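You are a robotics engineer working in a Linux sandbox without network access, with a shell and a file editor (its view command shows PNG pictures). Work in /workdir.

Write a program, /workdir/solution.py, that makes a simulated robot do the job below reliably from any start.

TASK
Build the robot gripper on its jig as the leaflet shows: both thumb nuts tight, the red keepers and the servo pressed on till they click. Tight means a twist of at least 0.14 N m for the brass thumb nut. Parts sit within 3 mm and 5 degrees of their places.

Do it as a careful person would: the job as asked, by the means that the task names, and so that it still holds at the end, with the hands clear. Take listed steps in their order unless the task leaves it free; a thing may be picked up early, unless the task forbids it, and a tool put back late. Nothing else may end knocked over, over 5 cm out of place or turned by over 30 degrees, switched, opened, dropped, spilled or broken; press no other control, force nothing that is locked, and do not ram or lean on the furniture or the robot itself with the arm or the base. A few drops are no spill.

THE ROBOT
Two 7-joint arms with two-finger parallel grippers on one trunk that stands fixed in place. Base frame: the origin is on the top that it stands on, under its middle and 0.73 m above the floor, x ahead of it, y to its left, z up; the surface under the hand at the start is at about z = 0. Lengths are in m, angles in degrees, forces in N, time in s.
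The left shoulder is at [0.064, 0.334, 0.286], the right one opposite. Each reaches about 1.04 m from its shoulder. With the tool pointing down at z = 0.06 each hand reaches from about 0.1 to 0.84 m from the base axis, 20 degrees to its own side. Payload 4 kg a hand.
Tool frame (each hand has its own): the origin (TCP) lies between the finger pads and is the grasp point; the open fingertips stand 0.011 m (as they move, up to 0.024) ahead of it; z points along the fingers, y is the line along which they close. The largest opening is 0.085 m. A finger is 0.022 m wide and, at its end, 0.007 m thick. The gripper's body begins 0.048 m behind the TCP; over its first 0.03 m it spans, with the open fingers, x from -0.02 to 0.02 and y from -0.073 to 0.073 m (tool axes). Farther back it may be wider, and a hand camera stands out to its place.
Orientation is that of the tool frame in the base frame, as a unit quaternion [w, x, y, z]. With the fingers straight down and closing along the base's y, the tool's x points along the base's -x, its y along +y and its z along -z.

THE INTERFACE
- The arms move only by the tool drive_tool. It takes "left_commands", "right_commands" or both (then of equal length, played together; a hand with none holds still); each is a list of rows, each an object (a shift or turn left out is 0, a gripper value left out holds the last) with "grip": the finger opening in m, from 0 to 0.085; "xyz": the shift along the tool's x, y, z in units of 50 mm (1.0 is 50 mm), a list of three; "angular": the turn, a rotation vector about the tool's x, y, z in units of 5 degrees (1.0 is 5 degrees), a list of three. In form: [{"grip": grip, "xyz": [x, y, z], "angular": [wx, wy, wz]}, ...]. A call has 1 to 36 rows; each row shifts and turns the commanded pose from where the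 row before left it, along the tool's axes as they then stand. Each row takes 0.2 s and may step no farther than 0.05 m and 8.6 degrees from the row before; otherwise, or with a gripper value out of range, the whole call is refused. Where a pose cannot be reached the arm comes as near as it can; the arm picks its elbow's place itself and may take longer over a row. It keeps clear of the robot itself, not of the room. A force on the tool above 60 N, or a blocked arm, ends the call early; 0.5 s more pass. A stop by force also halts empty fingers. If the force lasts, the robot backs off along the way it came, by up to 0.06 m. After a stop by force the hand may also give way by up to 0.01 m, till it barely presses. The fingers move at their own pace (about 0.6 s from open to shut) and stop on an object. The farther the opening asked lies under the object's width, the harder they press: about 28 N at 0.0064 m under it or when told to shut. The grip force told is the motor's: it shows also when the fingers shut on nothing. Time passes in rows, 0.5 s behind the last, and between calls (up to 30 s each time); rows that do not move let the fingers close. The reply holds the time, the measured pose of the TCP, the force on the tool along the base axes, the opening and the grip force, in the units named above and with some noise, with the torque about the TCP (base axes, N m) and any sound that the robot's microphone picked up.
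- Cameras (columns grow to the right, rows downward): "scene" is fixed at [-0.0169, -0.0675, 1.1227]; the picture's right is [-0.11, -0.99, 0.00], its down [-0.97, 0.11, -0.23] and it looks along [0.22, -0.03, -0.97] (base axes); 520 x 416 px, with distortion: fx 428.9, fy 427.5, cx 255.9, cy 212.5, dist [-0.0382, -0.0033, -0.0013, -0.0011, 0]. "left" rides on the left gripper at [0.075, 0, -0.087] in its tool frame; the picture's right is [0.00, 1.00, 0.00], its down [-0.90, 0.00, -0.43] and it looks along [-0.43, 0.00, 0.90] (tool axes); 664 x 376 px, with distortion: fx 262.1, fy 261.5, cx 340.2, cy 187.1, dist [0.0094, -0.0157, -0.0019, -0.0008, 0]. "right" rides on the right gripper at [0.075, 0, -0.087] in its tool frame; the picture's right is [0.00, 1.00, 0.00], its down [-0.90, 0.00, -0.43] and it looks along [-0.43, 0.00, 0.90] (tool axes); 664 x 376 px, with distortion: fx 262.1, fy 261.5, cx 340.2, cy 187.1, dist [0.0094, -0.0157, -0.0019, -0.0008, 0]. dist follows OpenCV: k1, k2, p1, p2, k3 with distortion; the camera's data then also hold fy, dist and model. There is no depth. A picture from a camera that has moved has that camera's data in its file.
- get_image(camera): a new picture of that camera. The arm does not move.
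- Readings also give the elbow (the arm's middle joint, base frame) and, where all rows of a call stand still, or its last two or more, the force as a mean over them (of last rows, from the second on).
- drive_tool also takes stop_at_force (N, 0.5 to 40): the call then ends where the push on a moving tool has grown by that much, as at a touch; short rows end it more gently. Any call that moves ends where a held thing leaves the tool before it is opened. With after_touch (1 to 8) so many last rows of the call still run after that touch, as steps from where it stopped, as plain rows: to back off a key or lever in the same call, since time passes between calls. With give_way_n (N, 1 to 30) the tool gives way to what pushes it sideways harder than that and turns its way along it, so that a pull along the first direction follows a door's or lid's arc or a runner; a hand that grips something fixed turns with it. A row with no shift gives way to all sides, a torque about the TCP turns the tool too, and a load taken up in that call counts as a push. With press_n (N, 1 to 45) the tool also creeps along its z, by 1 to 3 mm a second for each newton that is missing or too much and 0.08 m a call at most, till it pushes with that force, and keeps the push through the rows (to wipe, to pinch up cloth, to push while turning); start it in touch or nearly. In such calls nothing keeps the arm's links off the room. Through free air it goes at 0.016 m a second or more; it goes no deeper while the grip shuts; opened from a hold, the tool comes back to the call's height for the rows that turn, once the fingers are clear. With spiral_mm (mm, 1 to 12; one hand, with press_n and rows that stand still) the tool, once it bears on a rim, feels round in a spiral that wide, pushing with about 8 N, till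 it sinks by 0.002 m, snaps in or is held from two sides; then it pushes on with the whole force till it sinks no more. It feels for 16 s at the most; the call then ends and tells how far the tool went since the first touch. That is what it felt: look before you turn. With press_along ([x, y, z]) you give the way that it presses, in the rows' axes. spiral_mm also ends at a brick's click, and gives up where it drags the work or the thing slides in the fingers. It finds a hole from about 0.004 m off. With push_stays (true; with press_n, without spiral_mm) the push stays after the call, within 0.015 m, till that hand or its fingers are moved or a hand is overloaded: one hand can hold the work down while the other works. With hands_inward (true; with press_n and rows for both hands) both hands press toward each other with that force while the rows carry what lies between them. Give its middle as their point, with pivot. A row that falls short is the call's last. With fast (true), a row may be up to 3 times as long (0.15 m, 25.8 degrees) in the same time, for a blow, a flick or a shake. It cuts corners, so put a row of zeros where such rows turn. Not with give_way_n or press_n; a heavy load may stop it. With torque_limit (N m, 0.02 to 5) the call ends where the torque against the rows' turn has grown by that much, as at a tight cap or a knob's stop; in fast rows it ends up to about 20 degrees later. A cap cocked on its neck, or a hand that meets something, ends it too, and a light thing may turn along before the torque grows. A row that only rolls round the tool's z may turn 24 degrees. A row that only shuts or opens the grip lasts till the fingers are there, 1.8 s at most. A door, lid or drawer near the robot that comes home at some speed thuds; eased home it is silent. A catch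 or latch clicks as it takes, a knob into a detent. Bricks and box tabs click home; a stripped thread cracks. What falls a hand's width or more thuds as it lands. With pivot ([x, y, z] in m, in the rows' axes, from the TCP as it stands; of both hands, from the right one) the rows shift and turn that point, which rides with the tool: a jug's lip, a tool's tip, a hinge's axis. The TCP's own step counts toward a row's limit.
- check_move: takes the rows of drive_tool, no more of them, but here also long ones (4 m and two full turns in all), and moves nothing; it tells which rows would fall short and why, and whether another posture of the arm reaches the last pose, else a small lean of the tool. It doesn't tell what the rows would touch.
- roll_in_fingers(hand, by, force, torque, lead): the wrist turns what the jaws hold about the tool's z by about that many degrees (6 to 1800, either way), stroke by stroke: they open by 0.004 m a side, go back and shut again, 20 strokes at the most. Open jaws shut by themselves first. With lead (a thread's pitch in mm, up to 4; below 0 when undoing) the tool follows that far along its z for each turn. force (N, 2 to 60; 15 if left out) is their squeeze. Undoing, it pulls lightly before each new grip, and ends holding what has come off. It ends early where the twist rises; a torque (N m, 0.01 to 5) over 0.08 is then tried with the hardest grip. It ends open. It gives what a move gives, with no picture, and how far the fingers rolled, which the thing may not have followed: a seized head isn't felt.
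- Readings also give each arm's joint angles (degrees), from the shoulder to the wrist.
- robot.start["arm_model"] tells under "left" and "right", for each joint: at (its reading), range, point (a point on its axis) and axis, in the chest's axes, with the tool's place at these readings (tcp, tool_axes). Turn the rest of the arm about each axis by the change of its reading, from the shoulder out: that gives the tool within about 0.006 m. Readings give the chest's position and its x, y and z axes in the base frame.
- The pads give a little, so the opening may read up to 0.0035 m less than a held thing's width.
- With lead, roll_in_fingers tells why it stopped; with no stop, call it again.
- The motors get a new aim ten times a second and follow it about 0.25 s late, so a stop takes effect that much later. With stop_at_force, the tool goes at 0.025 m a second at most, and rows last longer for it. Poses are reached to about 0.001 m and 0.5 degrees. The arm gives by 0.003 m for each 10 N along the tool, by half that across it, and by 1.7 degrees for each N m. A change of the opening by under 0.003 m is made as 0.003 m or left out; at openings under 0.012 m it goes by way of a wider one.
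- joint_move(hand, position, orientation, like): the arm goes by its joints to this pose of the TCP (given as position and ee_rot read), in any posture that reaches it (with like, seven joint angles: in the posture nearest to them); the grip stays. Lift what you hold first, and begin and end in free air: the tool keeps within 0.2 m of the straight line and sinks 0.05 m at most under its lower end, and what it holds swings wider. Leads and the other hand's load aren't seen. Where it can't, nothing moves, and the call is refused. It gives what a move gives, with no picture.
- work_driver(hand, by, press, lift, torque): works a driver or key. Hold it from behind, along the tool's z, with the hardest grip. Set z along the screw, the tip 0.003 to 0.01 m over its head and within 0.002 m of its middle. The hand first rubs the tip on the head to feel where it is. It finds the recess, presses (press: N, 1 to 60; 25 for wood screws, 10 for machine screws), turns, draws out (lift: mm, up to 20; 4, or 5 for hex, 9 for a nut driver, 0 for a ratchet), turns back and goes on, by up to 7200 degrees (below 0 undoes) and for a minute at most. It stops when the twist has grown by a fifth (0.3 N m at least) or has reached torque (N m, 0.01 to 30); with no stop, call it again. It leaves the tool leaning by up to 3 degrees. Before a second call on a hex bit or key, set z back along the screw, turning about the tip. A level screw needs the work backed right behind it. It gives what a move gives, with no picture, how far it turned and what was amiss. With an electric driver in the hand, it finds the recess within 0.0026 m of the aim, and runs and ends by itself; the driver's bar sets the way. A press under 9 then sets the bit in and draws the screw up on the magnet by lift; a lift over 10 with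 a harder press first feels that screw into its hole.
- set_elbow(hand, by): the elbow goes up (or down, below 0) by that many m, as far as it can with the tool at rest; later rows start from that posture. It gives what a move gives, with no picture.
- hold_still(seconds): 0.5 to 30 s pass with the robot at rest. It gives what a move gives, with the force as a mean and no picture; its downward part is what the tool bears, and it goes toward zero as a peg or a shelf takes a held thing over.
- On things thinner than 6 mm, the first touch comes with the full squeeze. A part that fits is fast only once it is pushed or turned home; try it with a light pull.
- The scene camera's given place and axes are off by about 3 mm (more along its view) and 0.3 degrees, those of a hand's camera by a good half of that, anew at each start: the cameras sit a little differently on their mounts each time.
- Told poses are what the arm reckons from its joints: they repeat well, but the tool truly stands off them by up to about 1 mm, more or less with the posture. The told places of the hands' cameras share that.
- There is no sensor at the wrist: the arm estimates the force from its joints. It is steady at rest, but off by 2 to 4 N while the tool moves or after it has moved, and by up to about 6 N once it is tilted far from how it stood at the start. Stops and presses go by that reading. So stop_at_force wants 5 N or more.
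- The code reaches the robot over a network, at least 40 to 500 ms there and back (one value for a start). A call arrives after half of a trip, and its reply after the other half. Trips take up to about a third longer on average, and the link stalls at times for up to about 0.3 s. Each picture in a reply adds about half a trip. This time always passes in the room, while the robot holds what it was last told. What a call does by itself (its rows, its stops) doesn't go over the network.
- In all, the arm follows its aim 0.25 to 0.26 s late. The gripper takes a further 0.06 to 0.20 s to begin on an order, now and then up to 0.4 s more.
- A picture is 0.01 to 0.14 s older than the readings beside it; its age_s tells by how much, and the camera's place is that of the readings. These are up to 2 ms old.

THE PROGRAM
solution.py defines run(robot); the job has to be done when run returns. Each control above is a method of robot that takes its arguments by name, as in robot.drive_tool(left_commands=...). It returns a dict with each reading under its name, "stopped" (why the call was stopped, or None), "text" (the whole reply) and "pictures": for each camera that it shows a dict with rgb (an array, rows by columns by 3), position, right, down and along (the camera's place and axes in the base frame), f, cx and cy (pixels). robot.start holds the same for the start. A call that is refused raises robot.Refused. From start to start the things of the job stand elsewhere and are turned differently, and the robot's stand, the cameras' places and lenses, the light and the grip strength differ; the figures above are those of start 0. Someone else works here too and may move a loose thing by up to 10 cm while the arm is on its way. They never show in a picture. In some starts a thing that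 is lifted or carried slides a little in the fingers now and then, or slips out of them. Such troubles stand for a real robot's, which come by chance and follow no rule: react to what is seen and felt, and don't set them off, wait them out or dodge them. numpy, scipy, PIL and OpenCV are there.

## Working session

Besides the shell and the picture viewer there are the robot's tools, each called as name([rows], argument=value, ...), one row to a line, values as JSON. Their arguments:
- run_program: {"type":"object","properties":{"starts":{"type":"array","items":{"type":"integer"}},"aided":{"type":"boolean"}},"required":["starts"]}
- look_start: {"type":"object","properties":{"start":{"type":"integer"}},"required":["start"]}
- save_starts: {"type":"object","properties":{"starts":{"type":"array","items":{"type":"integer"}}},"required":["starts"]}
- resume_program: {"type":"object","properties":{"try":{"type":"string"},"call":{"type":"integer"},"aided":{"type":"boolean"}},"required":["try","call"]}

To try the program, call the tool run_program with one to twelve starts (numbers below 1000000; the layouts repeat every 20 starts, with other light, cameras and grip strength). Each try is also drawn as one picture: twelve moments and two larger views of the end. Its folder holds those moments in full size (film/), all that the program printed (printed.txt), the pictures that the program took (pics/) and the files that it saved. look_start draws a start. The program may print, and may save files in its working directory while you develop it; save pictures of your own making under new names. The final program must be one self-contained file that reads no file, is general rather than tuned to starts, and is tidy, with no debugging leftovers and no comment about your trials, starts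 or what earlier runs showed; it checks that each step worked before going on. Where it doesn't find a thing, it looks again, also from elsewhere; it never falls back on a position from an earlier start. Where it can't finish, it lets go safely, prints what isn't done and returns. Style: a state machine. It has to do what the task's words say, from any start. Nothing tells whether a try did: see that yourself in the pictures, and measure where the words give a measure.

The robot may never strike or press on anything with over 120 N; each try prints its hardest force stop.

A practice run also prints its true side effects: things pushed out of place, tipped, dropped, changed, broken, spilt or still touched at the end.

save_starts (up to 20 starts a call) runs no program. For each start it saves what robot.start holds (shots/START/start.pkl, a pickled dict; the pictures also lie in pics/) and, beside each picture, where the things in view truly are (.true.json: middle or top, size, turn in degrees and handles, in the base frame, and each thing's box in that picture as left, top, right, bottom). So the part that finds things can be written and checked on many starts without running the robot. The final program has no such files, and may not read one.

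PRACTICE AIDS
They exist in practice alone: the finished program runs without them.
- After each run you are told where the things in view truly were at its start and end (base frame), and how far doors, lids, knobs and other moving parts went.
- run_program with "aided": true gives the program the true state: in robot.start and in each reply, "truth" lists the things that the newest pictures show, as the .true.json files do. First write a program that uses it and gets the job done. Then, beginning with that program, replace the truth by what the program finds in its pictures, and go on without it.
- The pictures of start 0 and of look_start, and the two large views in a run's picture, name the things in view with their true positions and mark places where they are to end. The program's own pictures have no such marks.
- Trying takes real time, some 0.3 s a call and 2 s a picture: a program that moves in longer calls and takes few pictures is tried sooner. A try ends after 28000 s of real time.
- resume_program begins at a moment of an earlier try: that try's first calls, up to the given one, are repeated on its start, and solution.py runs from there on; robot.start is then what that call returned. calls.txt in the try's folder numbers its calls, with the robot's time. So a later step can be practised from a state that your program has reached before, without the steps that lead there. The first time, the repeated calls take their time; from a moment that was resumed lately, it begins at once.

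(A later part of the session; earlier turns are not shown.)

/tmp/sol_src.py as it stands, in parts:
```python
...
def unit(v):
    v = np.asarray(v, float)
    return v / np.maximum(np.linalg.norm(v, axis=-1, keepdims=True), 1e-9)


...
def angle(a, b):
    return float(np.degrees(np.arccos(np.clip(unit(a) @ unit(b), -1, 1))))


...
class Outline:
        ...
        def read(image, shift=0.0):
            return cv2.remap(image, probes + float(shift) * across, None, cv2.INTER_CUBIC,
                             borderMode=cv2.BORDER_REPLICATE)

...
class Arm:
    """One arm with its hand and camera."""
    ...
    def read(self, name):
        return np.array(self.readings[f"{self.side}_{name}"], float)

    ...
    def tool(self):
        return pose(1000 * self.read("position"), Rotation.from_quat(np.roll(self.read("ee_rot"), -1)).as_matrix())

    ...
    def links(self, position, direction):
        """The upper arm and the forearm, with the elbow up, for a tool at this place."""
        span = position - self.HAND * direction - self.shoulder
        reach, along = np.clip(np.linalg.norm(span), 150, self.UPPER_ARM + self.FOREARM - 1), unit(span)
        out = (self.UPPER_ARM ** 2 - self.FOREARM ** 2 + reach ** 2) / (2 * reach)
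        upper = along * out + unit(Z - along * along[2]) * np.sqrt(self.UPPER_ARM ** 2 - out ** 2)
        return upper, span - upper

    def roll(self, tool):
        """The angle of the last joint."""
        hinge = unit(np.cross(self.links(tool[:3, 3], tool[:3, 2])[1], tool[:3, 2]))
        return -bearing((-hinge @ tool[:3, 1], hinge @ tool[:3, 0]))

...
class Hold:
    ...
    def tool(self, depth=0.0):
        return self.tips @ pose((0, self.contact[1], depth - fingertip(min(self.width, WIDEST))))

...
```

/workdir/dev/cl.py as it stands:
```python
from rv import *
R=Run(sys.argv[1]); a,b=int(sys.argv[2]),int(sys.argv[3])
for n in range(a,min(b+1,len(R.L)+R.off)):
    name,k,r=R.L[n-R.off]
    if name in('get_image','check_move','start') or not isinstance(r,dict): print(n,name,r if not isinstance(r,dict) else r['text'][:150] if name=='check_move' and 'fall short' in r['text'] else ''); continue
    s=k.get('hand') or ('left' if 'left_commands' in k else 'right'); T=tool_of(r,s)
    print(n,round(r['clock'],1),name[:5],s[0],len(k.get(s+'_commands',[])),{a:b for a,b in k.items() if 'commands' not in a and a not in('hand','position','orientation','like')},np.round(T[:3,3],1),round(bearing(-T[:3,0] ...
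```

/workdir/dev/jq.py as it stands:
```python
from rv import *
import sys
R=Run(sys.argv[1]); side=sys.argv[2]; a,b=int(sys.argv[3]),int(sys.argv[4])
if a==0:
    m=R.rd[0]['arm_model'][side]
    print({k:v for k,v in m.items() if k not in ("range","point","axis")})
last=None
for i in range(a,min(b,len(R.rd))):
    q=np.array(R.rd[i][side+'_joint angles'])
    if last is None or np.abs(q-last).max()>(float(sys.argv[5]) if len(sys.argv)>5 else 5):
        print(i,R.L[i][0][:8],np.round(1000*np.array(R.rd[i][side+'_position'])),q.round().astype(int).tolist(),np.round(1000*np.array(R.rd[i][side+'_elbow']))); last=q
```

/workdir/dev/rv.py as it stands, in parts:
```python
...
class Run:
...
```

View /workdir/view/b.png

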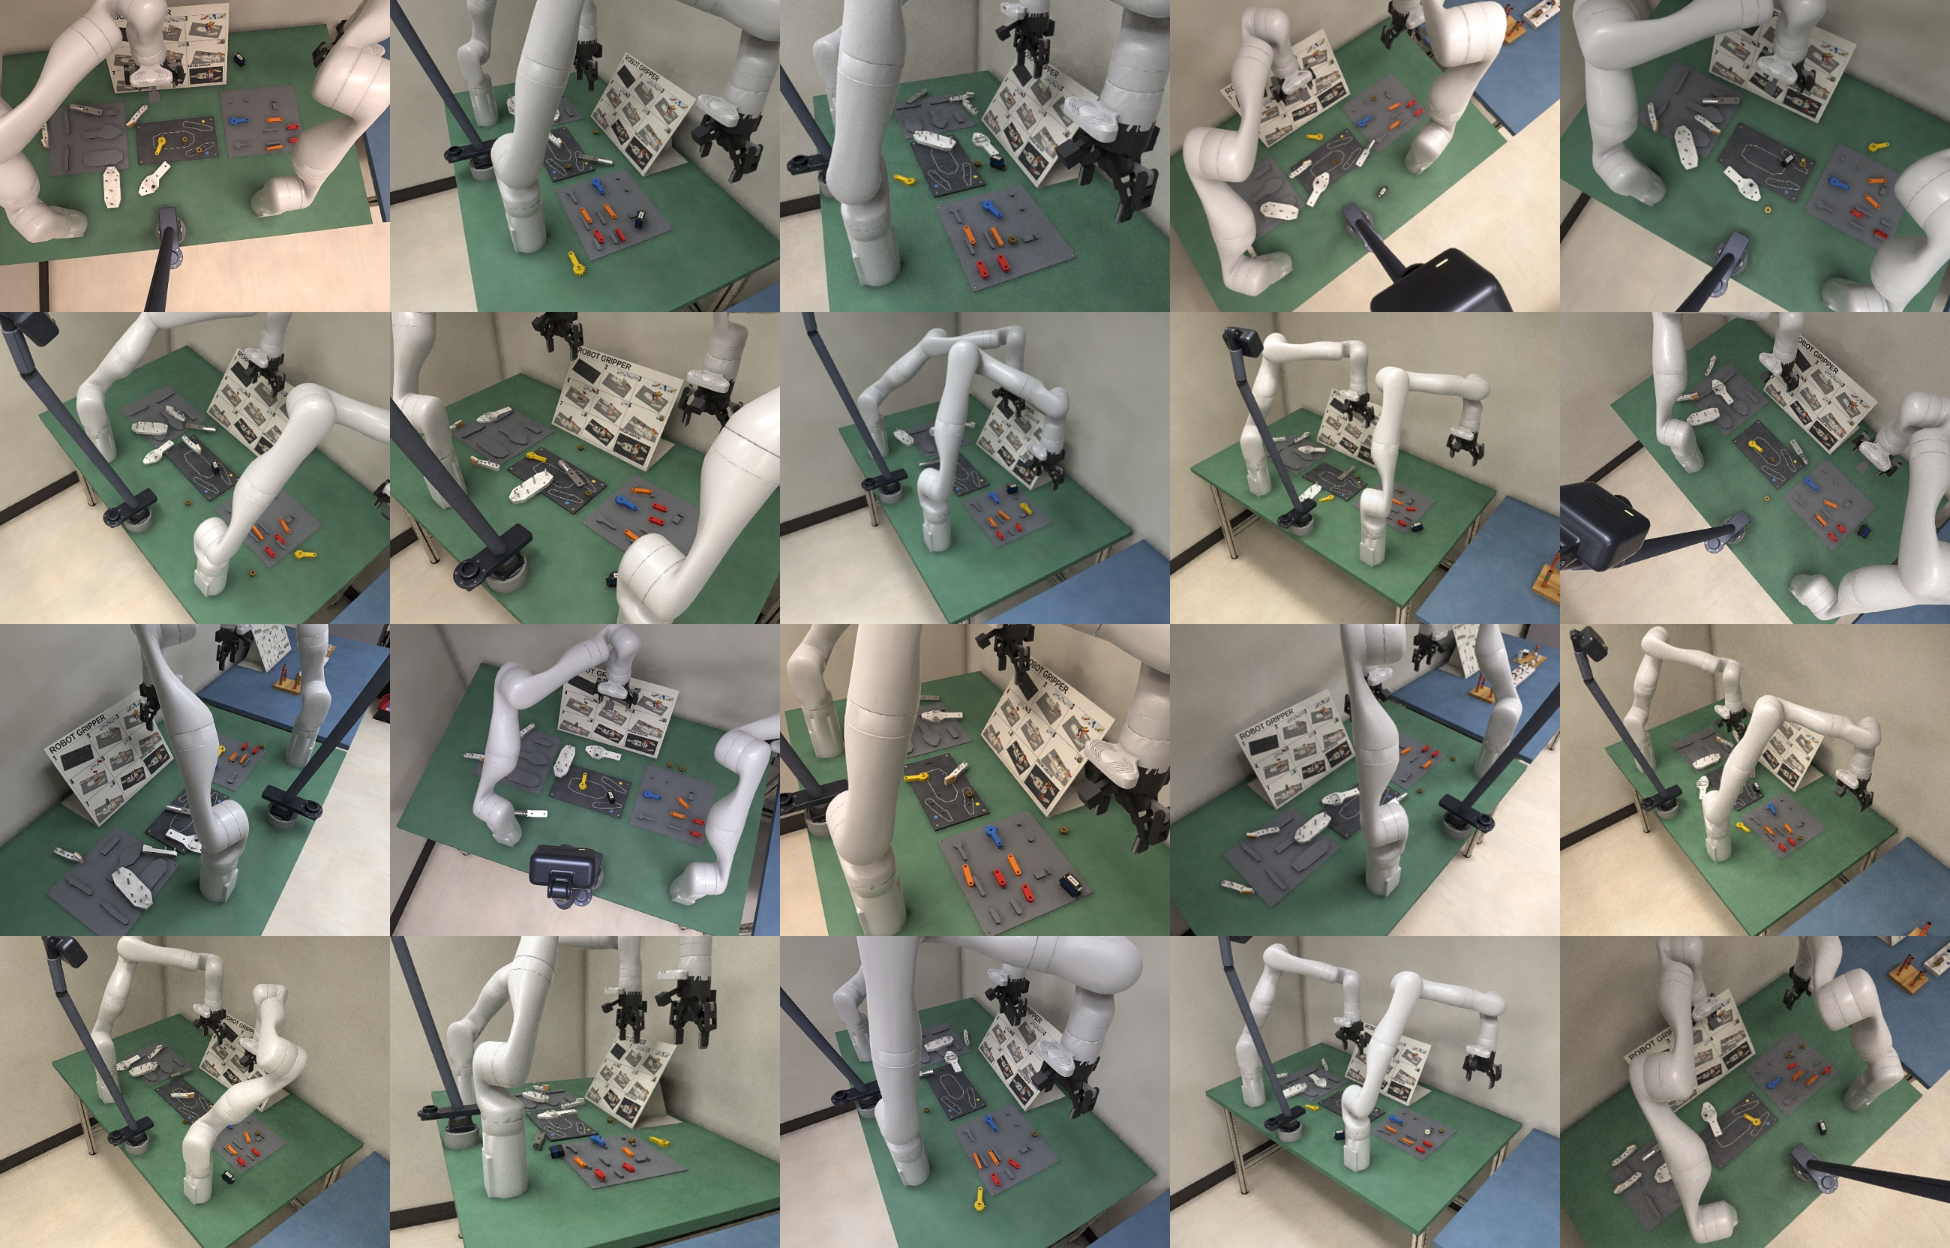

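```bash
cd /workdir/dev; grep -n "TROUBLE" ../runs/018_start20/log.txt | cut -c1-200; python3 - 018_start20 left 520 760 10 < jq.py; python3 - 018_start30 left 262 274 1 < jq.py; python3 - 018_start30 266 272 < cl.py | cut -c1-300
```

```text
407:541 1226s TROUBLE stopped in row 8 (right hand): the held thing left the tool; the commanded pose is now the measured one
421:578 1295s TROUBLE stopped in row 5 (left hand): the arm was blocked (upper arm on something outside); the commanded pose is now the measured one
446:628 1375s TROUBLE stopped in row 7 (left hand): the arm was blocked (upper arm on something outside); the commanded pose is now the measured one
454:637 1385s TROUBLE stopped in row 5 (left hand): the arm was blocked (upper arm on something outside); the commanded pose is now the measured one
480:688 1468s TROUBLE stopped in row 7 (left hand): the arm was blocked (upper arm on something outside); the commanded pose is now the measured one
488:697 1478s TROUBLE stopped in row 5 (left hand): the arm was blocked (upper arm on something outside); the commanded pose is now the measured one
520 roll_in_ [240. 641. 263.] [-115, 38, -91, 103, 39, 80, -4] [-61. 556. 620.]
572 drive_to [280.  85. 234.] [-11, 36, -90, 111, 38, 73, -2] [297. 387. 629.]
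575 drive_to [280. 335. 232.] [-66, 51, -121, 126, 42, 87, 20] [175. 633. 555.]
578 drive_to [311. 425. 233.] [-76, 59, -119, 120, 49, 95, 38] [130. 683. 505.]
581 drive_to [380. -74. 232.] [17, 54, -80, 76, 53, 90, -1] [386. 240. 537.]
584 drive_to [381. 175. 233.] [-27, 49, -98, 107, 49, 85, 10] [333. 485. 567.]
587 drive_to [381. 424. 233.] [-67, 61, -112, 110, 55, 98, 38] [192. 671. 495.]
590 drive_to [380. 525. 233.] [-79, 30, -70, 103, 30, 69, -90] [ 88. 532. 654.]
593 drive_to [379. 275. 232.] [-46, 20, -71, 112, 22, 63, -124] [150. 436. 683.]
596 drive_to [380.  24. 233.] [8, 33, -57, 92, 29, 71, -160] [286. 307. 640.]
599 drive_to [240. 643. 258.] [-85, 12, -29, 104, 6, 66, -136] [ 62. 418. 697.]
621 drive_to [341.  -4. 233.] [6, 50, -87, 92, 50, 86, -6] [379. 306. 560.]
625 drive_to [341. 245. 232.] [-41, 52, -109, 117, 48, 87, 9] [296. 556. 552.]
628 drive_to [356. 450. 232.] [-73, 61, -113, 113, 54, 98, 44] [151. 685. 493.]
631 drive_to [280.  85. 233.] [-10, 39, -93, 111, 41, 76, -6] [316. 388. 615.]
634 drive_to [278. 336. 232.] [-64, 54, -123, 127, 43, 90, 16] [196. 639. 538.]
637 drive_to [310. 410. 230.] [-72, 63, -121, 121, 49, 98, 32] [159. 688. 484.]
640 drive_to [381. -76. 233.] [17, 56, -82, 76, 55, 92, -1] [392. 239. 528.]
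643 drive_to [380. 175. 233.] [-27, 52, -100, 107, 50, 87, 7] [344. 488. 553.]
646 drive_to [380. 425. 233.] [-66, 62, -113, 110, 56, 99, 37] [194. 674. 488.]
649 drive_to [380. 525. 234.] [-80, 30, -72, 104, 31, 69, -91] [ 86. 535. 652.]
652 drive_to [380. 275. 232.] [-46, 21, -72, 112, 22, 63, -125] [153. 441. 681.]
655 drive_to [380.  25. 232.] [8, 34, -58, 92, 30, 72, -161] [288. 308. 639.]
658 drive_to [237. 641. 258.] [-87, 12, -32, 104, 7, 66, -138] [ 58. 418. 697.]
681 drive_to [340.  -5. 235.] [6, 50, -87, 92, 51, 86, -7] [380. 307. 559.]
685 drive_to [341. 245. 233.] [-41, 53, -110, 116, 48, 88, 9] [301. 558. 545.]
688 drive_to [356. 448. 232.] [-73, 62, -114, 112, 54, 98, 43] [154. 687. 489.]
691 drive_to [280.  84. 232.] [-10, 39, -93, 111, 41, 76, -6] [316. 387. 615.]
694 drive_to [281. 336. 234.] [-64, 54, -122, 126, 43, 90, 17] [194. 638. 540.]
697 drive_to [312. 418. 231.] [-73, 62, -120, 120, 50, 98, 34] [154. 688. 487.]
700 drive_to [379. -75. 234.] [17, 55, -82, 76, 54, 91, -1] [390. 240. 532.]
703 drive_to [380. 175. 233.] [-27, 51, -100, 107, 50, 87, 8] [343. 488. 554.]
706 drive_to [380. 425. 233.] [-66, 63, -113, 110, 56, 100, 37] [200. 675. 483.]
709 drive_to [380. 525. 233.] [-81, 32, -74, 104, 32, 70, -92] [ 84. 544. 647.]
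712 drive_to [380. 275. 233.] [-47, 21, -73, 112, 23, 64, -126] [153. 445. 680.]
715 drive_to [380.  24. 233.] [7, 34, -58, 92, 30, 72, -161] [289. 309. 638.]
718 drive_to [238. 642. 260.] [-88, 13, -34, 104, 8, 66, -138] [ 56. 421. 697.]
262 drive_to [204. 646.  43.] [-24, 36, 36, 140, 51, -5, 59] [286. 436. 625.]
264 drive_to [382. 695.  67.] [-94, 68, -36, 78, -17, 68, 126] [ 28. 719. 444.]
266 drive_to [382. 696.  41.] [-93, 71, -35, 78, -16, 67, 128] [ 30. 726. 425.]
268 drive_to [356. 722.  66.] [-95, 70, -35, 73, -16, 74, 127] [ 17. 721. 435.]
270 drive_to [347. 724.  74.] [-96, 70, -35, 72, -15, 76, 126] [ 14. 720. 437.]
272 drive_to [347. 724. 110.] [-96, 66, -36, 72, -16, 78, 124] [ 12. 710. 461.]
266 471.4 drive l 7 {'stop_at_force': 6} [381.6 695.6  41.1] 134.9 F [0.6, -0.1, 1.4] M [0.23, 0.32, 0.05] o 34.7 37.4   
267 472.8 drive l 2 {} [381.6 695.6  41.2] 134.9 F [0.6, -0.1, 1.8] M [0.24, 0.32, 0.06] o 50.4 0.1   
268 474.1 drive l 3 {} [355.7 722.3  66.5] 134.8 F [1.5, 0.7, 1.0] M [0.2, 0.35, -0.12] o 50.4 0.1   
269 check_move 
270 476.5 drive l 3 {} [347.1 724.   73.7] 134.9 F [1.0, -0.6, 0.3] M [0.22, 0.37, -0.04] o 85.1 0.0 stopped in row 3 (left hand): the arm was blocked (hand on s  
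271 477.7 drive l 2 {} [347.2 724.   73.7] 134.9 F [1.0, -0.6, 0.3] M [0.2, 0.37, -0.03] o 85.1 0.0   
272 480.1 drive l 8 {'stop_at_force': 20} [347.1 723.8 110.1] 134.8 F [0.2, -1.7, 0.0] M [0.28, 0.2, 0.25] o 85.1 0.1   
```

```bash
cd /workdir/dev; cat > lean.py <<'E'
from rv import *
from types import SimpleNamespace as NS
import sys
def lean(a):
    T=a.tool; up,fo=a.links(T[:3,3],T[:3,2]); ax=unit(up+fo); e=1000*a.read('elbow')-a.shoulder
    u=up-ax*(up@ax); e=e-ax*(e@ax); return np.degrees(np.arctan2(np.cross(u,e)@ax,u@e))
for r in sorted(sum([glob.glob('/workdir/runs/'+p+'*') for p in sys.argv[1:]],[])):
    R=Run(os.path.basename(r)); out=[]
    for s in('left','right'):
        L=[];last=None
        for rd in R.rd:
            a=Arm(NS(start=R.rd[0]),s,rd); q=a.read('joint angles')
            if last is None or np.abs(q-last).max()>8: L.append((lean(a),a.roll(a.tool),*q,1000*a.read('elbow')[1]*a.sign,1000*a.read('elbow')[0])); last=q
        L=np.array(L); out.append(f"lean {np.percentile(L[:,0],[0,10,50,90,100]).round().astype(int).tolist()} q2min {L[:,3].min():.0f} |q3| {np.abs(L[:,4]).max():.0f} |q5| {np.abs(L[:,6]).max():.0f} q6min {L[:,7].min():.0f} ey {L[:,9].max():.0f}")
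    print(r[-11:],' | '.join(out))
E
python3 - 017 018 < lean.py
```

```text
017_start10 lean [-12, -2, 6, 20, 29] q2min 0 |q3| 80 |q5| 24 q6min 18 ey 398 | lean [-17, -12, 14, 39, 54] q2min 1 |q3| 61 |q5| 46 q6min 36 ey 420
017_start16 lean [-40, -8, 0, 20, 29] q2min 0 |q3| 79 |q5| 58 q6min 20 ey 499 | lean [-35, -15, 0, 10, 19] q2min 0 |q3| 73 |q5| 50 q6min 15 ey 432
017_start18 lean [-34, 3, 18, 43, 70] q2min 3 |q3| 109 |q5| 68 q6min 28 ey 365 | lean [-20, -10, 6, 20, 28] q2min 2 |q3| 62 |q5| 107 q6min 18 ey 609
017_start19 lean [-45, -19, -1, 19, 37] q2min 3 |q3| 92 |q5| 64 q6min 20 ey 410 | lean [-40, -22, -8, 3, 12] q2min 0 |q3| 87 |q5| 50 q6min 14 ey 543
/017_start2 lean [-18, -4, 6, 24, 34] q2min 0 |q3| 84 |q5| 31 q6min 13 ey 411 | lean [-17, -8, 20, 50, 75] q2min 2 |q3| 90 |q5| 88 q6min 6 ey 675
/017_start3 lean [2, 11, 28, 67, 82] q2min 3 |q3| 120 |q5| 60 q6min 27 ey 359 | lean [-13, -10, 3, 23, 38] q2min 1 |q3| 54 |q5| 74 q6min -1 ey 461
/017_start4 lean [-17, -12, -5, 10, 24] q2min 0 |q3| 74 |q5| 46 q6min 23 ey 403 | lean [-32, -10, -2, 13, 29] q2min 1 |q3| 73 |q5| 42 q6min 17 ey 536
/017_start5 lean [-37, -22, 2, 43, 64] q2min 3 |q3| 107 |q5| 46 q6min 26 ey 405 | lean [-19, -2, 8, 28, 67] q2min 1 |q3| 68 |q5| 48 q6min 15 ey 665
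/017_start6 lean [-55, -48, -26, -4, 12] q2min 0 |q3| 89 |q5| 69 q6min 6 ey 618 | lean [-8, -2, 8, 29, 36] q2min 2 |q3| 52 |q5| 50 q6min 37 ey 408
/017_start7 lean [-22, -16, 6, 36, 81] q2min 2 |q3| 116 |q5| 56 q6min 21 ey 548 | lean [-21, -9, 6, 22, 56] q2min 1 |q3| 65 |q5| 101 q6min 18 ey 654
/017_start9 lean [-47, -31, -19, -2, 6] q2min 1 |q3| 61 |q5| 50 q6min 5 ey 580 | lean [-32, -2, 5, 14, 39] q2min 1 |q3| 47 |q5| 31 q6min 30 ey 537
018_start20 lean [-91, -84, -34, 30, 82] q2min 3 |q3| 123 |q5| 72 q6min 37 ey 688 | lean [-23, -8, 10, 28, 43] q2min 1 |q3| 75 |q5| 70 q6min 11 ey 598
018_start21 lean [-15, -7, 7, 31, 34] q2min 1 |q3| 83 |q5| 68 q6min 18 ey 599 | lean [-26, -12, -5, 10, 34] q2min 0 |q3| 68 |q5| 75 q6min 1 ey 701
018_start23 lean [-28, -12, -1, 11, 39] q2min 3 |q3| 96 |q5| 30 q6min 14 ey 466 | lean [-18, -5, 15, 35, 44] q2min 1 |q3| 77 |q5| 74 q6min 7 ey 701
018_start26 lean [-50, -41, -20, -2, 7] q2min 2 |q3| 83 |q5| 75 q6min 4 ey 616 | lean [-5, 3, 22, 35, 40] q2min 2 |q3| 60 |q5| 52 q6min 22 ey 415
018_start28 lean [-32, -20, -7, 11, 22] q2min 0 |q3| 70 |q5| 39 q6min 26 ey 411 | lean [-19, -2, 10, 29, 39] q2min 1 |q3| 60 |q5| 54 q6min 15 ey 450
018_start30 lean [-64, -35, 1, 10, 27] q2min 1 |q3| 73 |q5| 60 q6min -9 ey 719 | lean [-2, 10, 21, 59, 114] q2min -108 |q3| 174 |q5| 75 q6min 18 ey 712
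018_start31 lean [-15, -6, 17, 30, 36] q2min 0 |q3| 82 |q5| 46 q6min 28 ey 436 | lean [-20, -8, 8, 18, 30] q2min 1 |q3| 64 |q5| 48 q6min 7 ey 419
018_start32 lean [-3, 13, 41, 69, 78] q2min 3 |q3| 112 |q5| 79 q6min 34 ey 497 | lean [-32, -11, 1, 11, 26] q2min 1 |q3| 71 |q5| 49 q6min 17 ey 411
018_start33 lean [-32, -19, 16, 35, 43] q2min 3 |q3| 98 |q5| 74 q6min 24 ey 445 | lean [-27, -6, 8, 24, 46] q2min 0 |q3| 72 |q5| 56 q6min 16 ey 399
018_start34 lean [-3, 6, 35, 67, 76] q2min 3 |q3| 111 |q5| 71 q6min 25 ey 353 | lean [-14, -8, 5, 26, 29] q2min 1 |q3| 67 |q5| 59 q6min 14 ey 577
018_start35 lean [-48, -8, 2, 12, 19] q2min 1 |q3| 65 |q5| 74 q6min -10 ey 400 | lean [-9, 0, 41, 62, 111] q2min 4 |q3| 107 |q5| 103 q6min -15 ey 722
018_start37 lean [-11, -8, -3, 26, 33] q2min 0 |q3| 84 |q5| 40 q6min 11 ey 467 | lean [-5, 4, 19, 68, 108] q2min 2 |q3| 113 |q5| 175 q6min -108 ey 711
```

```bash
cd /workdir/dev; python3 - <<'E'
import sys; sys.argv=['x']
from lean import *
for r,s in (('018_start20','left'),('018_start32','left'),('018_start35','right'),('018_start26','left')):
    R=Run(r); last=None; out=[]
    for i,rd in enumerate(R.rd):
        a=Arm(NS(start=R.rd[0]),s,rd); l=lean(a)
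        if last is None or abs(l-last)>14: out.append(f"{i}{R.L[i][0][:1]}:{l:.0f}(r{a.roll(a.tool):.0f},t{angle(a.tool[:3,2],-Z):.0f})"); last=l
    print(r,s,' '.join(out)); print()
print([c[2] for c in R.L if c[0]=='check_move'][5])
E
```

```text
018_start20 left 0s:5(r133,t0) 13d:57(r-47,t0) 16d:75(r-87,t0) 94d:26(r-9,t18) 175d:57(r-128,t0) 236s:15(r-130,t0) 241d:-23(r-154,t60) 249d:-51(r-52,t15) 279d:-30(r-21,t0) 328d:-67(r105,t2) 351d:-52(r40,t0) 575d:-75(r92,t0) 590d:-34(r-59,t0) 599d:-9(r-129,t0) 621d:-62(r40,t0) 628d:-85(r114,t1) 631d:-52(r42,t0) 634d:-80(r91,t0) 640d:-65(r38,t0) 646d:-86(r107,t0) 649d:-35(r-59,t0) 658d:-9(r-130,t0) 681d:-62(r40,t0) 688d:-86(r114,t1) 691d:-52(r41,t0) 694d:-79(r91,t0) 700d:-65(r38,t0) 706d:-87(r106,t0) 709d:-37(r-59,t0) 718d:-10(r-130,t0)

018_start32 left 0s:-3(r132,t0) 13d:43(r-47,t0) 19d:78(r-130,t0) 22d:64(r-130,t0) 65d:31(r-28,t0) 96d:56(r-114,t10) 155d:38(r-12,t24) 176d:19(r50,t0) 253d:77(r-151,t0) 264d:46(r-15,t1) 287d:27(r41,t1) 357d:45(r17,t7) 368d:74(r-139,t1)

018_start35 right 0s:56(r-176,t0) 2d:39(r-130,t0) 33d:14(r47,t0) 42d:53(r-29,t15) 74d:111(r-143,t57) 83d:33(r94,t10) 84d:11(r145,t60) 92d:35(r55,t16) 101d:20(r58,t0) 114d:38(r45,t0) 149d:22(r51,t0) 201d:74(r-135,t0) 212d:55(r-20,t1) 224d:33(r61,t23) 236d:59(r-56,t10) 314d:106(r-129,t54) 324d:76(r-131,t0) 336d:27(r25,t26) 348d:47(r7,t44) 357d:29(r-58,t18) 364d:46(r-9,t30) 368d:60(r15,t40) 385d:36(r102,t0) 405d:58(r30,t1) 418d:44(r80,t1) 439d:19(r90,t0) 506d:64(r-27,t1) 559d:47(r63,t1) 572r:3(r62,t1) 670d:33(r-121,t1) 690d:6(r-122,t0)

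018_start26 left 0s:-40(r161,t0) 4d:-24(r40,t0) 7d:-7(r74,t0) 87d:-22(r-12,t14) 150d:-0(r-57,t0) 161d:-16(r-12,t0) 171d:-31(r27,t0) 211d:-45(r99,t0) 405d:-2(r-144,t0) 425d:-41(r54,t1) 464r:-20(r68,t1) 528d:-50(r153,t7) 539d:-4(r-33,t2)

{'stopped': None, 'text': 'every row is in reach', 'every row is in reach': '', 'truth': [{'name': 'white palm plate', 'centre': [0.232, 0.167, 0.028], 'size': [0.056, 0.144, 0.042], 'yaw': 84.0, 'tilt': 6, 'foot_top_z': [0.0, 0.056]}, {'name': 'yellow-dot gripper finger', 'centre': [0.246, 0.63, 0.015], 'size': [0.026, 0.106, 0.029], 'yaw': -96.0, 'tilt': 0, 'foot_top_z': [0.0, 0.029]}, {'name': 'yellow gear arm', 'centre': [0.341, 0.258, 0.019], 'size': [0.064, 0.047, 0.016], 'yaw': 140.0, 'tilt': 18, 'foot_top_z': [-0.001, 0.039]}, {'name': 'orange link', 'centre': [0.283, -0.169, 0.009], 'size': [0.06, 0.012, 0.009], 'yaw': -95.0, 'tilt': 0, 'foot_top_z': [0.004, 0.013]}, {'name': 'blue-dot gripper finger', 'centre': [0.21, 0.364, 0.015], 'size': [0.026, 0.106, 0.029], 'yaw': 16.0, 'tilt': 0, 'foot_top_z': [0.0, 0.029]}, {'name': 'blue gear arm', 'centre': [0.363, -0.087, 0.017], 'size': [0.063, 0.049, 0.009], 'yaw': -124.0, 'tilt': 0, 'foot_top_z': [0.012, 0.021]}, {'name': 'orange link', 'centre': [0.441, -0.09, 0.009], 'size': [0.06, 0.012, 0.009], 'yaw': -59.0, 'tilt': 0, 'foot_top_z': [0.004, 0.013]}, {'name': 'aluminium wrist stub', 'centre': [0.351, 0.114, 0.018], 'size': [0.024, 0.122, 0.022], 'yaw': 165.0, 'tilt': 5, 'foot_top_z': [0.002, 0.034]}, {'name': 'white cover plate', 'centre': [0.417, 0.577, 0.012], 'size': [0.054, 0.144, 0.016], 'yaw': 80.0, 'tilt': 0, 'foot_top_z': [0.004, 0.02]}, {'name': 'red pin keeper', 'centre': [0.37, -0.185, 0.009], 'size': [0.015, 0.044, 0.009], 'yaw': 13.0, 'tilt': 0, 'foot_top_z': [0.004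, 0.013]}, {'name': 'red pin keeper', 'centre': [0.418, -0.166, 0.009], 'size': [0.015, 0.044, 0.009], 'yaw': 11.0, 'tilt': 0, 'foot_top_z': [0.004, 0.013]}, {'name': 'brass thumb nut', 'centre': [0.322, 0.018, 0.015], 'size': [0.021, 0.02, 0.014], 'yaw': -83.0, 'tilt': 0, 'foot_top_z': [0.008, 0.022]}, {'name': 'brass thumb nut', 'centre': [0.481, 0.187, 0.007], 'size': [0.021, 0.02, 0.014], 'yaw': 71.0, 'tilt': 0, 'foot_top_z': [0.0, 0.014]}, {'name': 'black servo', 'centre': [0.152, -0.215, 0.019], 'size': [0.053, 0.02, 0.039], 'yaw': -43.0, 'tilt': 7, 'foot_top_z': [-0.004, 0.041]}], 'pictures': {}}
```

```bash
cd /workdir; rm -rf /tmp/src_018; cp -r src /tmp/src_018; cat dev/trace.py | head -120; cat dev/build.py; grep -n "wall" dev/*.py | cut -c1-120; grep -n "def servo_solids" -A14 src/c1_parts.py
```

```text
import pickle, time, traceback, resource
np.set_printoptions(suppress=True,precision=2,linewidth=200)
RESUME=None; LOGNAME='log.txt'; SAVE=True
class T_: n=0; clock=0; f=None; truth={}; t0=time.process_time()
TRUE={'palm plate':'white palm plate','blue-dot finger':'blue-dot gripper finger','yellow-dot finger':'yellow-dot gripper finger','wrist stub':'aluminium wrist stub','red keeper':'red pin keeper','cover plate':'white cover plate','thumb nut':'brass thumb nut','servo':'black servo'}
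def fmt_(x):
    if isinstance(x,(float,np.floating)): return f'{x:.2f}'
    if isinstance(x,tuple): return '('+' '.join(map(fmt_,x))+')'
    return str(x)
def log(*a):
    if T_.f is None: T_.f=open(LOGNAME,'w')
    print(f'{T_.n} {T_.clock:.0f}s',*map(fmt_,a),*([time.strftime('%H:%M'),resource.getrusage(0).ru_maxrss//1024] if a[0]=='STATE' and a[1]=='choose' else []),file=T_.f,flush=True)
def true_of(part):
    L=[t for t in T_.truth if t['name']==TRUE.get(part.kind.name,part.kind.name)]
    if not L or part.pose is None: return [(t['centre'],t['tilt']) for t in L]
    t=min(L,key=lambda t:np.linalg.norm(1000*np.array(t['centre'])-part.centre)); return 'true-est',np.round(1000*np.array(t['centre'])-part.centre,1),'tilt',t['tilt']
def log_part(p): log('part',p.kind.name,None if p.pose is None else (np.round(p.centre,1),'tilt',tilt(p.pose)),'score',getattr(p,'score',None),true_of(p))
def log_plan(p): log('plan',p.part.kind.name,p.arm.side,'mount' if p.mounting else 'move','cost',p.cost,'w',p.width,p.opening,'hold',np.round(apply(p.hold,(0,0,fingertip(p.width))),1),p.hold[:3,2],'at',np.round(p.pick[:3,3]),'roll',round(p.arm.roll(p.pick)),'to',np.round((p.target@p.hold)[:3,3]),round(p.arm.roll(p.target@p.hold)))
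def log_held(plan,fit,exp):
    R=plan.arm.tool[:3,:3]; c=fit.shape.centre
    log('held',fit.score,'d',R.T@(apply(fit.pose,c)-apply(exp,c)),'rot',R.T@turn_vector(fit.pose[:3,:3]@exp[:3,:3].T),'open',plan.arm.opening)
AIM=0; LADDER=False
def aim_error(m):
    if not AIM or m.plan.misses: return m.goal
    if not hasattr(m.plan,'err'): m.plan.err=turn(Z,np.random.uniform(0,360))@X*np.random.uniform(.6,1)*AIM; log('AIMERR',m.plan.err)
    return shifted(m.goal,m.plan.err)
def nut_truth(arm,part):
    if not T_.truth: return ''
    arm.look(); return [(t['centre'][2],t['yaw']) for t in T_.truth if 'nut' in t['name'] and np.linalg.norm(1000*np.array(t['centre'])-part.centre)<20]
def ladder(m):
    part=m.place.parts[-3]; arm,tool=m.planner.overhead(part); v=m.views_from([(arm,tool,WIDEST)])[0]; seat=m.place.jig_in(v)@part.seat
    g=pose(seat[:3,3]+(8.7+fingertip(20))*Z,tool[:3,:3]); arm.move(shifted(g,15*Z),opening=30)
    for tq in (0.22,0.3,0.4,0.5,0.7,1.0,1.5):
        arm.feel(pose(g[:3,3],arm.tool[:3,:3]),8); r=arm.call("roll_in_fingers",hand=arm.side,by=200,torque=tq,lead=0.2); log('LADDER',tq,nut_truth(arm,part),arm.tool[:3,3]-g[:3,3])
        if 'torque' not in str(r['stopped']): break
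    arm.move(shifted(arm.tool,60*Z))
def checkpoint(m):
    P=m.place
    if SAVE: pickle.dump(dict(parts=[(p.pose,p.mounted,p.fixed) for p in P.parts],jig=P.jig.pose,leaflet=P.leaflet.pose,wall=P.wall.pose,plan=P.table.__dict__,err=[a.camera_error for a in m.arms],start={k:v for k,v in m.arms[0].readings.items() if k!='pictures'}),open(f'ck{T_.n}.pkl','wb'))
def restore(m,d):
    P=m.place
    for p,q in zip(P.parts,d['parts']): p.pose,p.mounted,p.fixed=q
    P.jig.pose=P.trays.pose=P.rests.pose=d['jig']; P.leaflet.pose=d['leaflet']; P.wall.pose=d['wall']; P.table=TableMap.__new__(TableMap); P.table.__dict__=d['plan']; m.surveys=1
    for a,e in zip(m.arms,d['err']): a.camera_error=e
class Rec_:
    def __init__(s,r):
        s.r=r; s.start=dict(r.start); s.Refused=r.Refused; s.f=open('calls.pkl','wb') if SAVE else None; s.put('start',{},r.start)
    def put(s,name,k,r):
        if not s.f: return
        if isinstance(r,dict): r={**r,'pictures':{c:{a:b for a,b in p.items() if a!='rgb'} for c,p in (r.get('pictures') or {}).items()}}
        pickle.dump((name,k,r),s.f); s.f.flush()
    def __getattr__(s,name):
        def call(**k):
            T_.n+=1
            try: r=getattr(s.r,name)(**k)
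            except s.Refused as e: s.put(name,k,str(e)); log('REFUSED',name,str(e)); raise
            s.put(name,k,r); T_.clock=r.get('clock',T_.clock)
            if name=='get_image': T_.truth=r.get('truth') or []
            ex={a:b for a,b in r.items() if a[:5] not in('left_','chest') and a[:6]!='right_' and a not in('text','truth','pictures','clock','every row is in reach') and b is not None and 'joints allow' not in a}
            if ex and name!='get_image': log('  !',name,str(ex).replace('the force on the tool changed by as much as was asked; the commanded pose now lies on the row\'s line, as far along as the tool got','touch')[:400])
            return r
        return call
def run(robot):
    r=Rec_(robot)
    try:
        if RESUME:
            d=pickle.load(open(RESUME,'rb')); r.start={**d['start'],**r.start}; m=Assembler(r); restore(m,d); T_.n=int(RESUME.split('ck')[-1][:-4])
            sv=m.survey
            def survey(): m.survey=sv; return m.choose
            m.survey=survey
        else: m=Assembler(r)
        T_.m=m; m.run()
        if LADDER and m.place.next_part() is None and np.random.rand()<LADDER: ladder(m)
    except Exception: log(traceback.format_exc()); raise
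    finally: log('END cpu',time.process_time()-T_.t0)
import glob,sys,re
def source(): return ''.join(open(f).read() for f in sorted(glob.glob('/workdir/src/*.py')))
if __name__=='__main__':
    s=source(); a=sys.argv[1:]
    if a==['final']: s=''.join(l for l in s.splitlines(True) if not l.rstrip().endswith('# DEV'))
    else:
        s+='\n'+open('/workdir/dev/trace.py').read()
        for f in a: s+='\n'+(f if '=' in f else open(f).read())+'\n'
    open('/workdir/solution.py','w').write(s)
dev/det.py:26:    W.jig.pose=W.trays.pose=W.rests.pose=d['jig']; W.leaflet.pose=d['leaflet']; W.wall.pose=d['wall']; W.t
dev/det3.py:6:    o=f"{st} {t1-t:.0f}+{time.time()-t1:.0f}s leaf {np.round(apply(W.leaflet.pose,(96,0,0))[:2]-1000*np.ar
dev/det3.py:16:    pickle.dump(dict(poses=[p.pose for p in W.parts],jig=W.jig.pose,leaflet=W.leaflet.pose,wall=W.wall.po
dev/fake.py:15:    others=np.vstack([b.cloud for b in (W.jig,W.trays,W.rests,W.leaflet,W.trunk,W.wall)]+[apply(t,p.shape
dev/rv.py:22:        W.jig.pose=W.trays.pose=W.rests.pose=d['jig']; W.leaflet.pose=d['leaflet']; W.wall.pose=d['wall']; 
dev/trace.py:39:    if SAVE: pickle.dump(dict(parts=[(p.pose,p.mounted,p.fixed) for p in P.parts],jig=P.jig.pose,leaflet
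dev/trace.py:43:    P.jig.pose=P.trays.pose=P.rests.pose=d['jig']; P.leaflet.pose=d['leaflet']; P.wall.pose=d['wall']; P
137:def servo_solids():
138-    """The servo, with its plug last."""
139-    body = rectangle(-19.35, 19.35, -9.9, 9.9)
140-    return [Solid(body, 0, 15.8, "black"), Solid(body, 15.8, 27.2, "blue"), Solid(body, 27.2, 36.1, "metal"),
141-            Solid(rectangle(-13.2, 13.2, -5.65, 5.65), 36.1, 36.1, "white"),
142-            Solid(rectangle(-26.5, 26.5, -9, 9), 8.6, 10.1, "black"),
143-            Solid(circle(10, 0, 2.65), -3, 0, "brass"), Solid(rectangle(-23.4, -19.35, -4.1, 4.1), 28.7, 32.6, "white")]
```

```bash
cd /workdir; cat dev/fake.py; cat dev/fk.sh; sed -n 85,203p src/e_search.py
```

```text
"""Kinematic stand-in for the robot and the vision: tests plans, routes and loops. usage: python3 - PDROP seeds... < fake.py"""
from det import *
import env, traceback, signal
def h_(*a): raise TimeoutError
signal.signal(signal.SIGALRM,h_)
from types import SimpleNamespace as NS
LOG=[]
def lg(*a): LOG.append(' '.join(map(str,a)))
def lp(p): lg('plan',p.part.kind.name,p.arm.side,'mount' if p.mounting else 'move','cost %.1f'%p.cost,np.round(p.part.centre),'t%.0f>%.0f'%(tilt(p.part.pose),tilt(p.target)),np.round(p.hold[:3,2],2),'to',np.round(apply(p.target,p.part.shape.centre)))
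env.__dict__.update(log=lg,log_plan=lp,log_part=lambda p:0,log_held=lambda *a:0,checkpoint=lambda m:0,aim_error=lambda m:m.goal,nut_truth=lambda *a:0,true_of=lambda p:0)
class G: pass
def lower(i,T):
    "lowers part i onto what is under it; returns pose and the share of its sole that is supported"
    W=G.W; s=W.parts[i].shape; pts=apply(T,s.cloud)
    others=np.vstack([b.cloud for b in (W.jig,W.trays,W.rests,W.leaflet,W.trunk,W.wall)]+[apply(t,p.shape.cloud) for j,(p,t) in enumerate(zip(W.parts,G.true)) if j!=i])
    others=others[np.linalg.norm(others[:,:2]-pts.mean(0)[:2],axis=1)<s.radius+10]; floor=np.zeros(len(pts))
    if len(others): floor=np.array([others[k,2].max(initial=0) for k in cKDTree(others[:,:2]).query_ball_point(pts[:,:2],2.6)])
    if W.leaflet.shape.solids[0].contains(apply(inverse(W.leaflet.pose),pts*[1,1,0]+Z)).any(): floor[:]=200
    d=(floor-pts[:,2]).max(); touch=pts[floor-pts[:,2]>d-1.5]
    ok=len(touch)>2 and cv2.pointPolygonTest(cv2.convexHull(np.float32(touch[:,:2])),apply(T,s.centre)[:2],True)>-1
    return shifted(T,d*Z),ok or floor.max()-floor.min()<1,floor.max()
def level(i,T):
    c=apply(T,G.W.parts[i].shape.centre); up=max((Z,-Z,Y,-Y),key=lambda u:T[2,:3]@u+.1*abs(u[2]))
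    if G.W.parts[i].kind.round and abs(T[2,2])<.7: up=unit(T[2,:3]*[1,1,0])
    return turned(T,turn_between(T[:3,:3]@up,Z),c)
def drop(i):
    p=G.W.parts[i]; r=G.rng; small=p.shape.radius<60
    for k in range(60):
        up=[Z,Y,-Y,-Z][r.choice(4,p=[1,0,0,0] if not small else [.7,0,0,.3] if 'gear' in p.kind.name else [.5,.25,.25,0] if p.shape.high[2]>20 else [.35,.15,.15,.35])]
        T=flat_pose(*(apply(G.true[i],p.shape.centre)[:2]+r.normal(0,(60 if p.kind.round and up[1] else 15)+k,2)),100,r.uniform(0,360))@pose(rot=lying(up))@pose(-p.shape.centre)
        T,ok,f=lower(i,T)
        if ok and f<45: break
    G.true[i]=T; lg('DROP',p.kind.name,np.round(apply(T,p.shape.centre)),'jig',np.round(apply(inverse(G.W.jig.pose)@T,p.shape.centre)),round(tilt(T))); G.drops+=1
class FArm(Arm):
    held=None
    def set(s,T=None,o=None):
        rd=s.readings
        if T is not None:
            rd[s.side+'_position']=T[:3,3]/1000; rd[s.side+'_ee_rot']=np.roll(Rotation.from_matrix(T[:3,:3]).as_quat(),1)
            q=s.sign*rd[s.side+'_joint angles'][6]; rd[s.side+'_joint angles']=[0]*6+[s.sign*(q+wrap(s.roll(T)-q))]
            if s.held: G.true[s.held[0]]=T@s.held[1]
        if o is not None: rd[s.side+'_opening']=o/1000; rd[s.side+'_gripper_force']=30*bool(s.held)
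    def grip(s,o):
        if o==0 and not s.held and G.m.plan and G.state=='grasp':
            i=G.W.parts.index(G.m.plan.part); s.held=(i,inverse(s.tool)@G.true[i]); o=G.m.plan.width; G.grasps+=1
        elif s.held:
            i=s.held[0]; s.held=None
            if G.state!='insert': G.true[i]=lower(i,level(i,G.true[i]))[0]
        s.set(o=o)
    def move(s,*path,step=49,opening=None):
        if opening is not None: s.grip(opening)
        if s.held and step==25 and G.rng.random()<G.pdrop:
            s.set(path[G.rng.integers(len(path))]); i=s.held[0]; s.held=None; s.set(o=0); drop(i); raise Interrupted('left the tool')
        for T in path: s.set(T)
    def feel(s,goal,force,step=5):
        short=3+G.m.plan.part.kind.standing if G.state=='insert' else 0
        s.set(shifted(goal,short*Z)); return short
    def push(s,force,rows,**k):
        i=G.W.parts.index(G.W.next_part()); s.clicked=G.true[i][2,2]>0
    def drive(s,rows,**k): pass
    def can_follow(s,path):
        for T in path:
            u,f=s.links(T[:3,3],T[:3,2]); r=np.linalg.norm(u+f); w=apply(T,(0,0,-s.HAND))[:2]
            if not 240<r<730 or angle(f,T[:3,2])>120 or np.hypot(*w)<120: return False
        return True
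    def raise_elbow(s): return False
    def look(s): return NS(tool=s.tool)
    def call(s,name,**k):
        i=G.W.parts.index(G.W.next_part()); G.true[i]=G.W.jig.pose@G.W.parts[i].seat; return dict(stopped='torque')
def seen(p):
    T=G.true[G.W.parts.index(p)]; T=shifted(T,G.rng.normal(0,.3,3)*[1,1,0]); return T@p.kind.reversal if p.kind.plain and G.rng.random()<.5 else T
class FPlace(Workplace):
    def find_parts(s,views):
        for p in s.missing(): p.found_at(seen(p))
    def refresh(s,views,but=()): pass
    def refit(s,p,views): p.found_at(seen(p))
    def refit_seated(s,p,seat,view): p.pose=shifted(seat,(0 if p.driven else p.kind.standing)*Z); return True
    def jig_in(s,view): return s.jig.pose
class FM(Assembler):
    def sees_load(s,view):
        s.plan.part.pose=s.plan.arm.tool@inverse(s.plan.hold); return True
def lg(*a):
    if a[0]=='STATE': G.state=a[1]
    LOG.append(' '.join(map(str,a)))
env.log=lg; env.print=lambda *a:lg('PRINT',*a)
def episode(seed,pdrop):
    st=seed%20; LOG.clear(); G.rng=np.random.default_rng(seed); G.pdrop=pdrop; G.drops=G.grasps=0; W=world(st,G.W,False)
    for p in W.parts: p.driven=p.just_lost=False; p.places_left=[]; p.pose=p.kind.facing(p.pose)
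    G.true=[p.pose for p in W.parts]
    start=pickle.load(open(f'/workdir/shots/{st}/start.pkl','rb')); m=G.m=FM.__new__(FM); rd=dict(start)
    env.Arm,env.Workplace=FArm,lambda s:W
    Assembler.__init__(m,NS(start=start,Refused=KeyError)); t=time.time()
    signal.alarm(240)
    try: m.run()
    except Exception: lg(traceback.format_exc()); print(traceback.format_exc()[-300:])
    open(f'/tmp/fake{seed}.txt','w').write('\n'.join(LOG)); pickle.dump(([(p.pose,p.mounted,p.fixed) for p in W.parts],G.true),open(f'/tmp/fake{seed}.pkl','wb'))
    c=lambda w:sum(w in l for l in LOG)
    print(seed,'OK ' if W.next_part() is None else 'FAIL '+W.next_part().kind.name,'grasps',G.grasps,'drops',G.drops,'troubles',m.troubles-G.drops,'noplan',c('NO PLAN'),'nofollow',c('CANNOT'),'reject',c('STATE reject'),f'{time.time()-t:.0f}s',flush=True)
G.W=FPlace(SH)
if __name__=='__main__':
    for seed in map(int,sys.argv[2:]): episode(seed,float(sys.argv[1]))
# sh fk.sh PDROP first last
cd /workdir/dev; timeout ${4:-560} python3 - $1 $(seq $2 2 $3) < fake.py > /tmp/o0 2>&1 & timeout ${4:-560} python3 - $1 $(seq $(($2+1)) 2 $3) < fake.py > /tmp/o1 2>&1; wait; cat /tmp/o0 /tmp/o1 | grep -v ^models
        mask = ((view.maps[tint] > 127) & unexplained).astype(np.uint8)
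        _, _, stats, middles = cv2.connectedComponentsWithStats(cv2.morphologyEx(mask, cv2.MORPH_OPEN, None))
        for (_, _, width, height, area), middle in zip(stats[1:], view.on_level(middles, 15)[1:]):
            scale = view.scale_at(middle)
            radius = np.hypot(width, height) / 2 / scale
            if area / scale ** 2 > 50 + kind.shape.radius and radius < 160 and scale > 0.5:
                yield abs(np.log(radius / usual)), view, middle, radius


def template(shape, frame, view):
    """Probes for a shape at a pose: the layer of the search maps, the pixel and the weight of each."""
    eye = apply(inverse(frame), view.eye[:3, 3])
    edges, faces = slice(0, 260), slice(0, 90)
    rays = eye - shape.points[edges]
    first, second = np.sum(shape.first[edges] * rays, 1) > 0, np.sum(shape.second[edges] * rays, 1) > 0
    rim = np.flatnonzero(first != (second & ~shape.paint[edges]))
    front = np.flatnonzero(np.sum(shape.face_normals[faces] * unit(eye - shape.face_points[faces]), 1) > 0.5)
    points = np.vstack([shape.points[rim], shape.points[rim] + shape.steps[rim], shape.face_points[front]])
    start, end, inside = np.split(view.project(apply(frame, points)), [len(rim), 2 * len(rim)])
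    along = end - start
    slant = np.round(np.arctan2(along[:, 0], -along[:, 1]) * SLANTS / np.pi).astype(int) % SLANTS
    lengths = np.linalg.norm(along, axis=1)
    order = np.argsort(np.append(rim / edges.stop, front / faces.stop))
    return (np.append(len(TINTS) + slant, shape.face_tint[front])[order],
            np.round(np.vstack([start, inside])).astype(int)[order],
            np.append(0.65 * lengths / lengths.sum(), np.full(len(front), 0.35 / max(len(front), 1)))[order])


def placements(kind, view, up, middle, spread):
    """The poses, with `up` upward and within `spread` of a point, whose outline suits a view best."""
    shape = kind.shape
    spins = 1 if kind.round and abs(up[2]) > 0.99 else int(12 + 1.1 * shape.radius)
    centre = view.on_level(view.project(middle), 6 - ((shape.corners - shape.centre) @ up).min())[0]
    grid = np.mgrid[-spread:spread + 1:2.5, -spread:spread + 1:2.5].reshape(2, -1).T
    grid = np.round(view.scale_at(centre) * grid[np.linalg.norm(grid, axis=1) <= spread]).astype(int)
    maps, frames, merits = view.search_maps(), [], np.zeros(spins)
    for i in range(spins):
        rot = turn(Z, 360 * i / spins) @ lying(up)
        frame = pose(centre - rot @ shape.centre, rot)
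        layers, pixels, weights = template(shape, frame, view)
        offsets = grid
        for count in (24, len(layers)):
            columns = np.clip(pixels[:count, 0] + offsets[:, :1], 0, view.size[0] - 1)
            rows = np.clip(pixels[:count, 1] + offsets[:, 1:], 0, view.size[1] - 1)
            scores = maps[layers[:count], rows, columns] @ weights[:count]
            offsets = offsets[np.argsort(-scores)[:40]]
        frames.append((frame, view.project(centre) + offsets[0]))
        merits[i] = scores.max() / 255
    peaks = np.flatnonzero((merits >= ndimage.maximum_filter1d(merits, spins // 6 + 1, mode="wrap")) & (merits > 0.45))
    return [shifted(frames[i][0], view.on_level(frames[i][1], centre[2])[0] - centre)
            for i in peaks[np.argsort(-merits[peaks])][:3]]


def best_views(shape, frame, views, most=4):
    points = apply(frame, shape.face_points[:30])
    worth = np.array([view.shows(points).mean() * view.scale_at(points.mean(0)) for view in views])
    return [views[i] for i in np.argsort(-worth)[:most] if worth[i] > 0.35 * worth.max()]


def best_fit(kind, fits):
    """The fit above the table with the most evidence; a plain underside suits too easily and counts for less."""
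    def merit(fit):
        lowest = apply(fit.pose, kind.shape.corners)[:, 2].min()
        return fit.evidence * (0.93 if tilt(kind.facing(fit.pose)) > 135 else 1) * (0.3 + 0.7 * ramp(lowest, -12, -3))

    return max(fits, key=merit, default=None)


def polished(kind, fit):
    """A fit, or a better one with the part rolled about its length."""
    def again(rot, **options):
        start = turned(fit.pose, rot, apply(fit.pose, kind.shape.centre))
        return Fit(kind.shape, start, fit.views, fit.others, most=300, **options)

    rolls = (-35, -15, 15, 35, 90, -90, 180)
    lines = (X, Y) if kind.round else (fit.pose[:3, 0],)
    fit = best_fit(kind, [fit] + [again(turn(line, roll)) for line in lines for roll in rolls])
    return best_fit(kind, [fit, again(np.eye(3), reaches=(3, 2, 1.5))])


def keyed(kind, fit):
    """The fit, reversed if the part's key speaks for that."""
    def support(frame):
        key = Fit(kind.key, frame, fit.views, [*fit.others, Body(kind.shape, frame)],
                  (0.5, 0.5, 0.5, 0.01, 0.01, 0.01), reaches=[2])
        return (key.edges - 0.45) * key.length

    if kind.key:
        fit.pose = max(fit.pose, fit.pose @ kind.reversal, key=support)
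    return fit


def sighting(kind, views, view, middle, radius, ups, others):
    """The best fit of a kind of part to a patch of colour in one of the views."""
    shape, fits = kind.shape, []
    spread = min(12 + abs(radius - shape.radius), 70)
    for up in ups:
        for frame in placements(kind, view, up, middle, spread):
            reaches = view.scale_at(middle) * np.array([5, 4, 3])
            first = Fit(shape, frame, [view], others, (8, 8, 8, 15, 15, 15), None, reaches, 200)
            if first.score > 0.12:
                fits.append(Fit(shape, first.pose, best_views(shape, first.pose, views), others, most=300))
    fit = best_fit(kind, fits)
    return polished(kind, fit) if fit and fit.score > 0.27 else None


def held_fit(kind, expected, view, others):
    """How a part lies between the jaws: about as expected, unless the picture clearly shows that it has slid."""
    tool = view.tool

    def fit(start, slack, reaches):
        return Fit(kind.shape, start, [view], others, slack, tool[:3, :3], reaches, 900)

    near = fit(expected, (2, 2, 1, 2, 2, 3), (7, 5, 3, 2, 1.5, 1.5))
    starts = [turned(expected, turn(tool[:3, 1], swing), apply(tool, (0, 0, 18))) for swing in (0, -12, 12)]
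    far = max((fit(start, (6, 3, 5, 6, 15, 6), (14, 10, 7, 5, 3, 2, 1.5)) for start in starts),
              key=lambda found: found.score)
    log('  near', near.score, 'far', far.score, gap(near.pose, far.pose, kind.shape.centre))  # DEV
    return far if far.score > near.score + 0.15 else near
```

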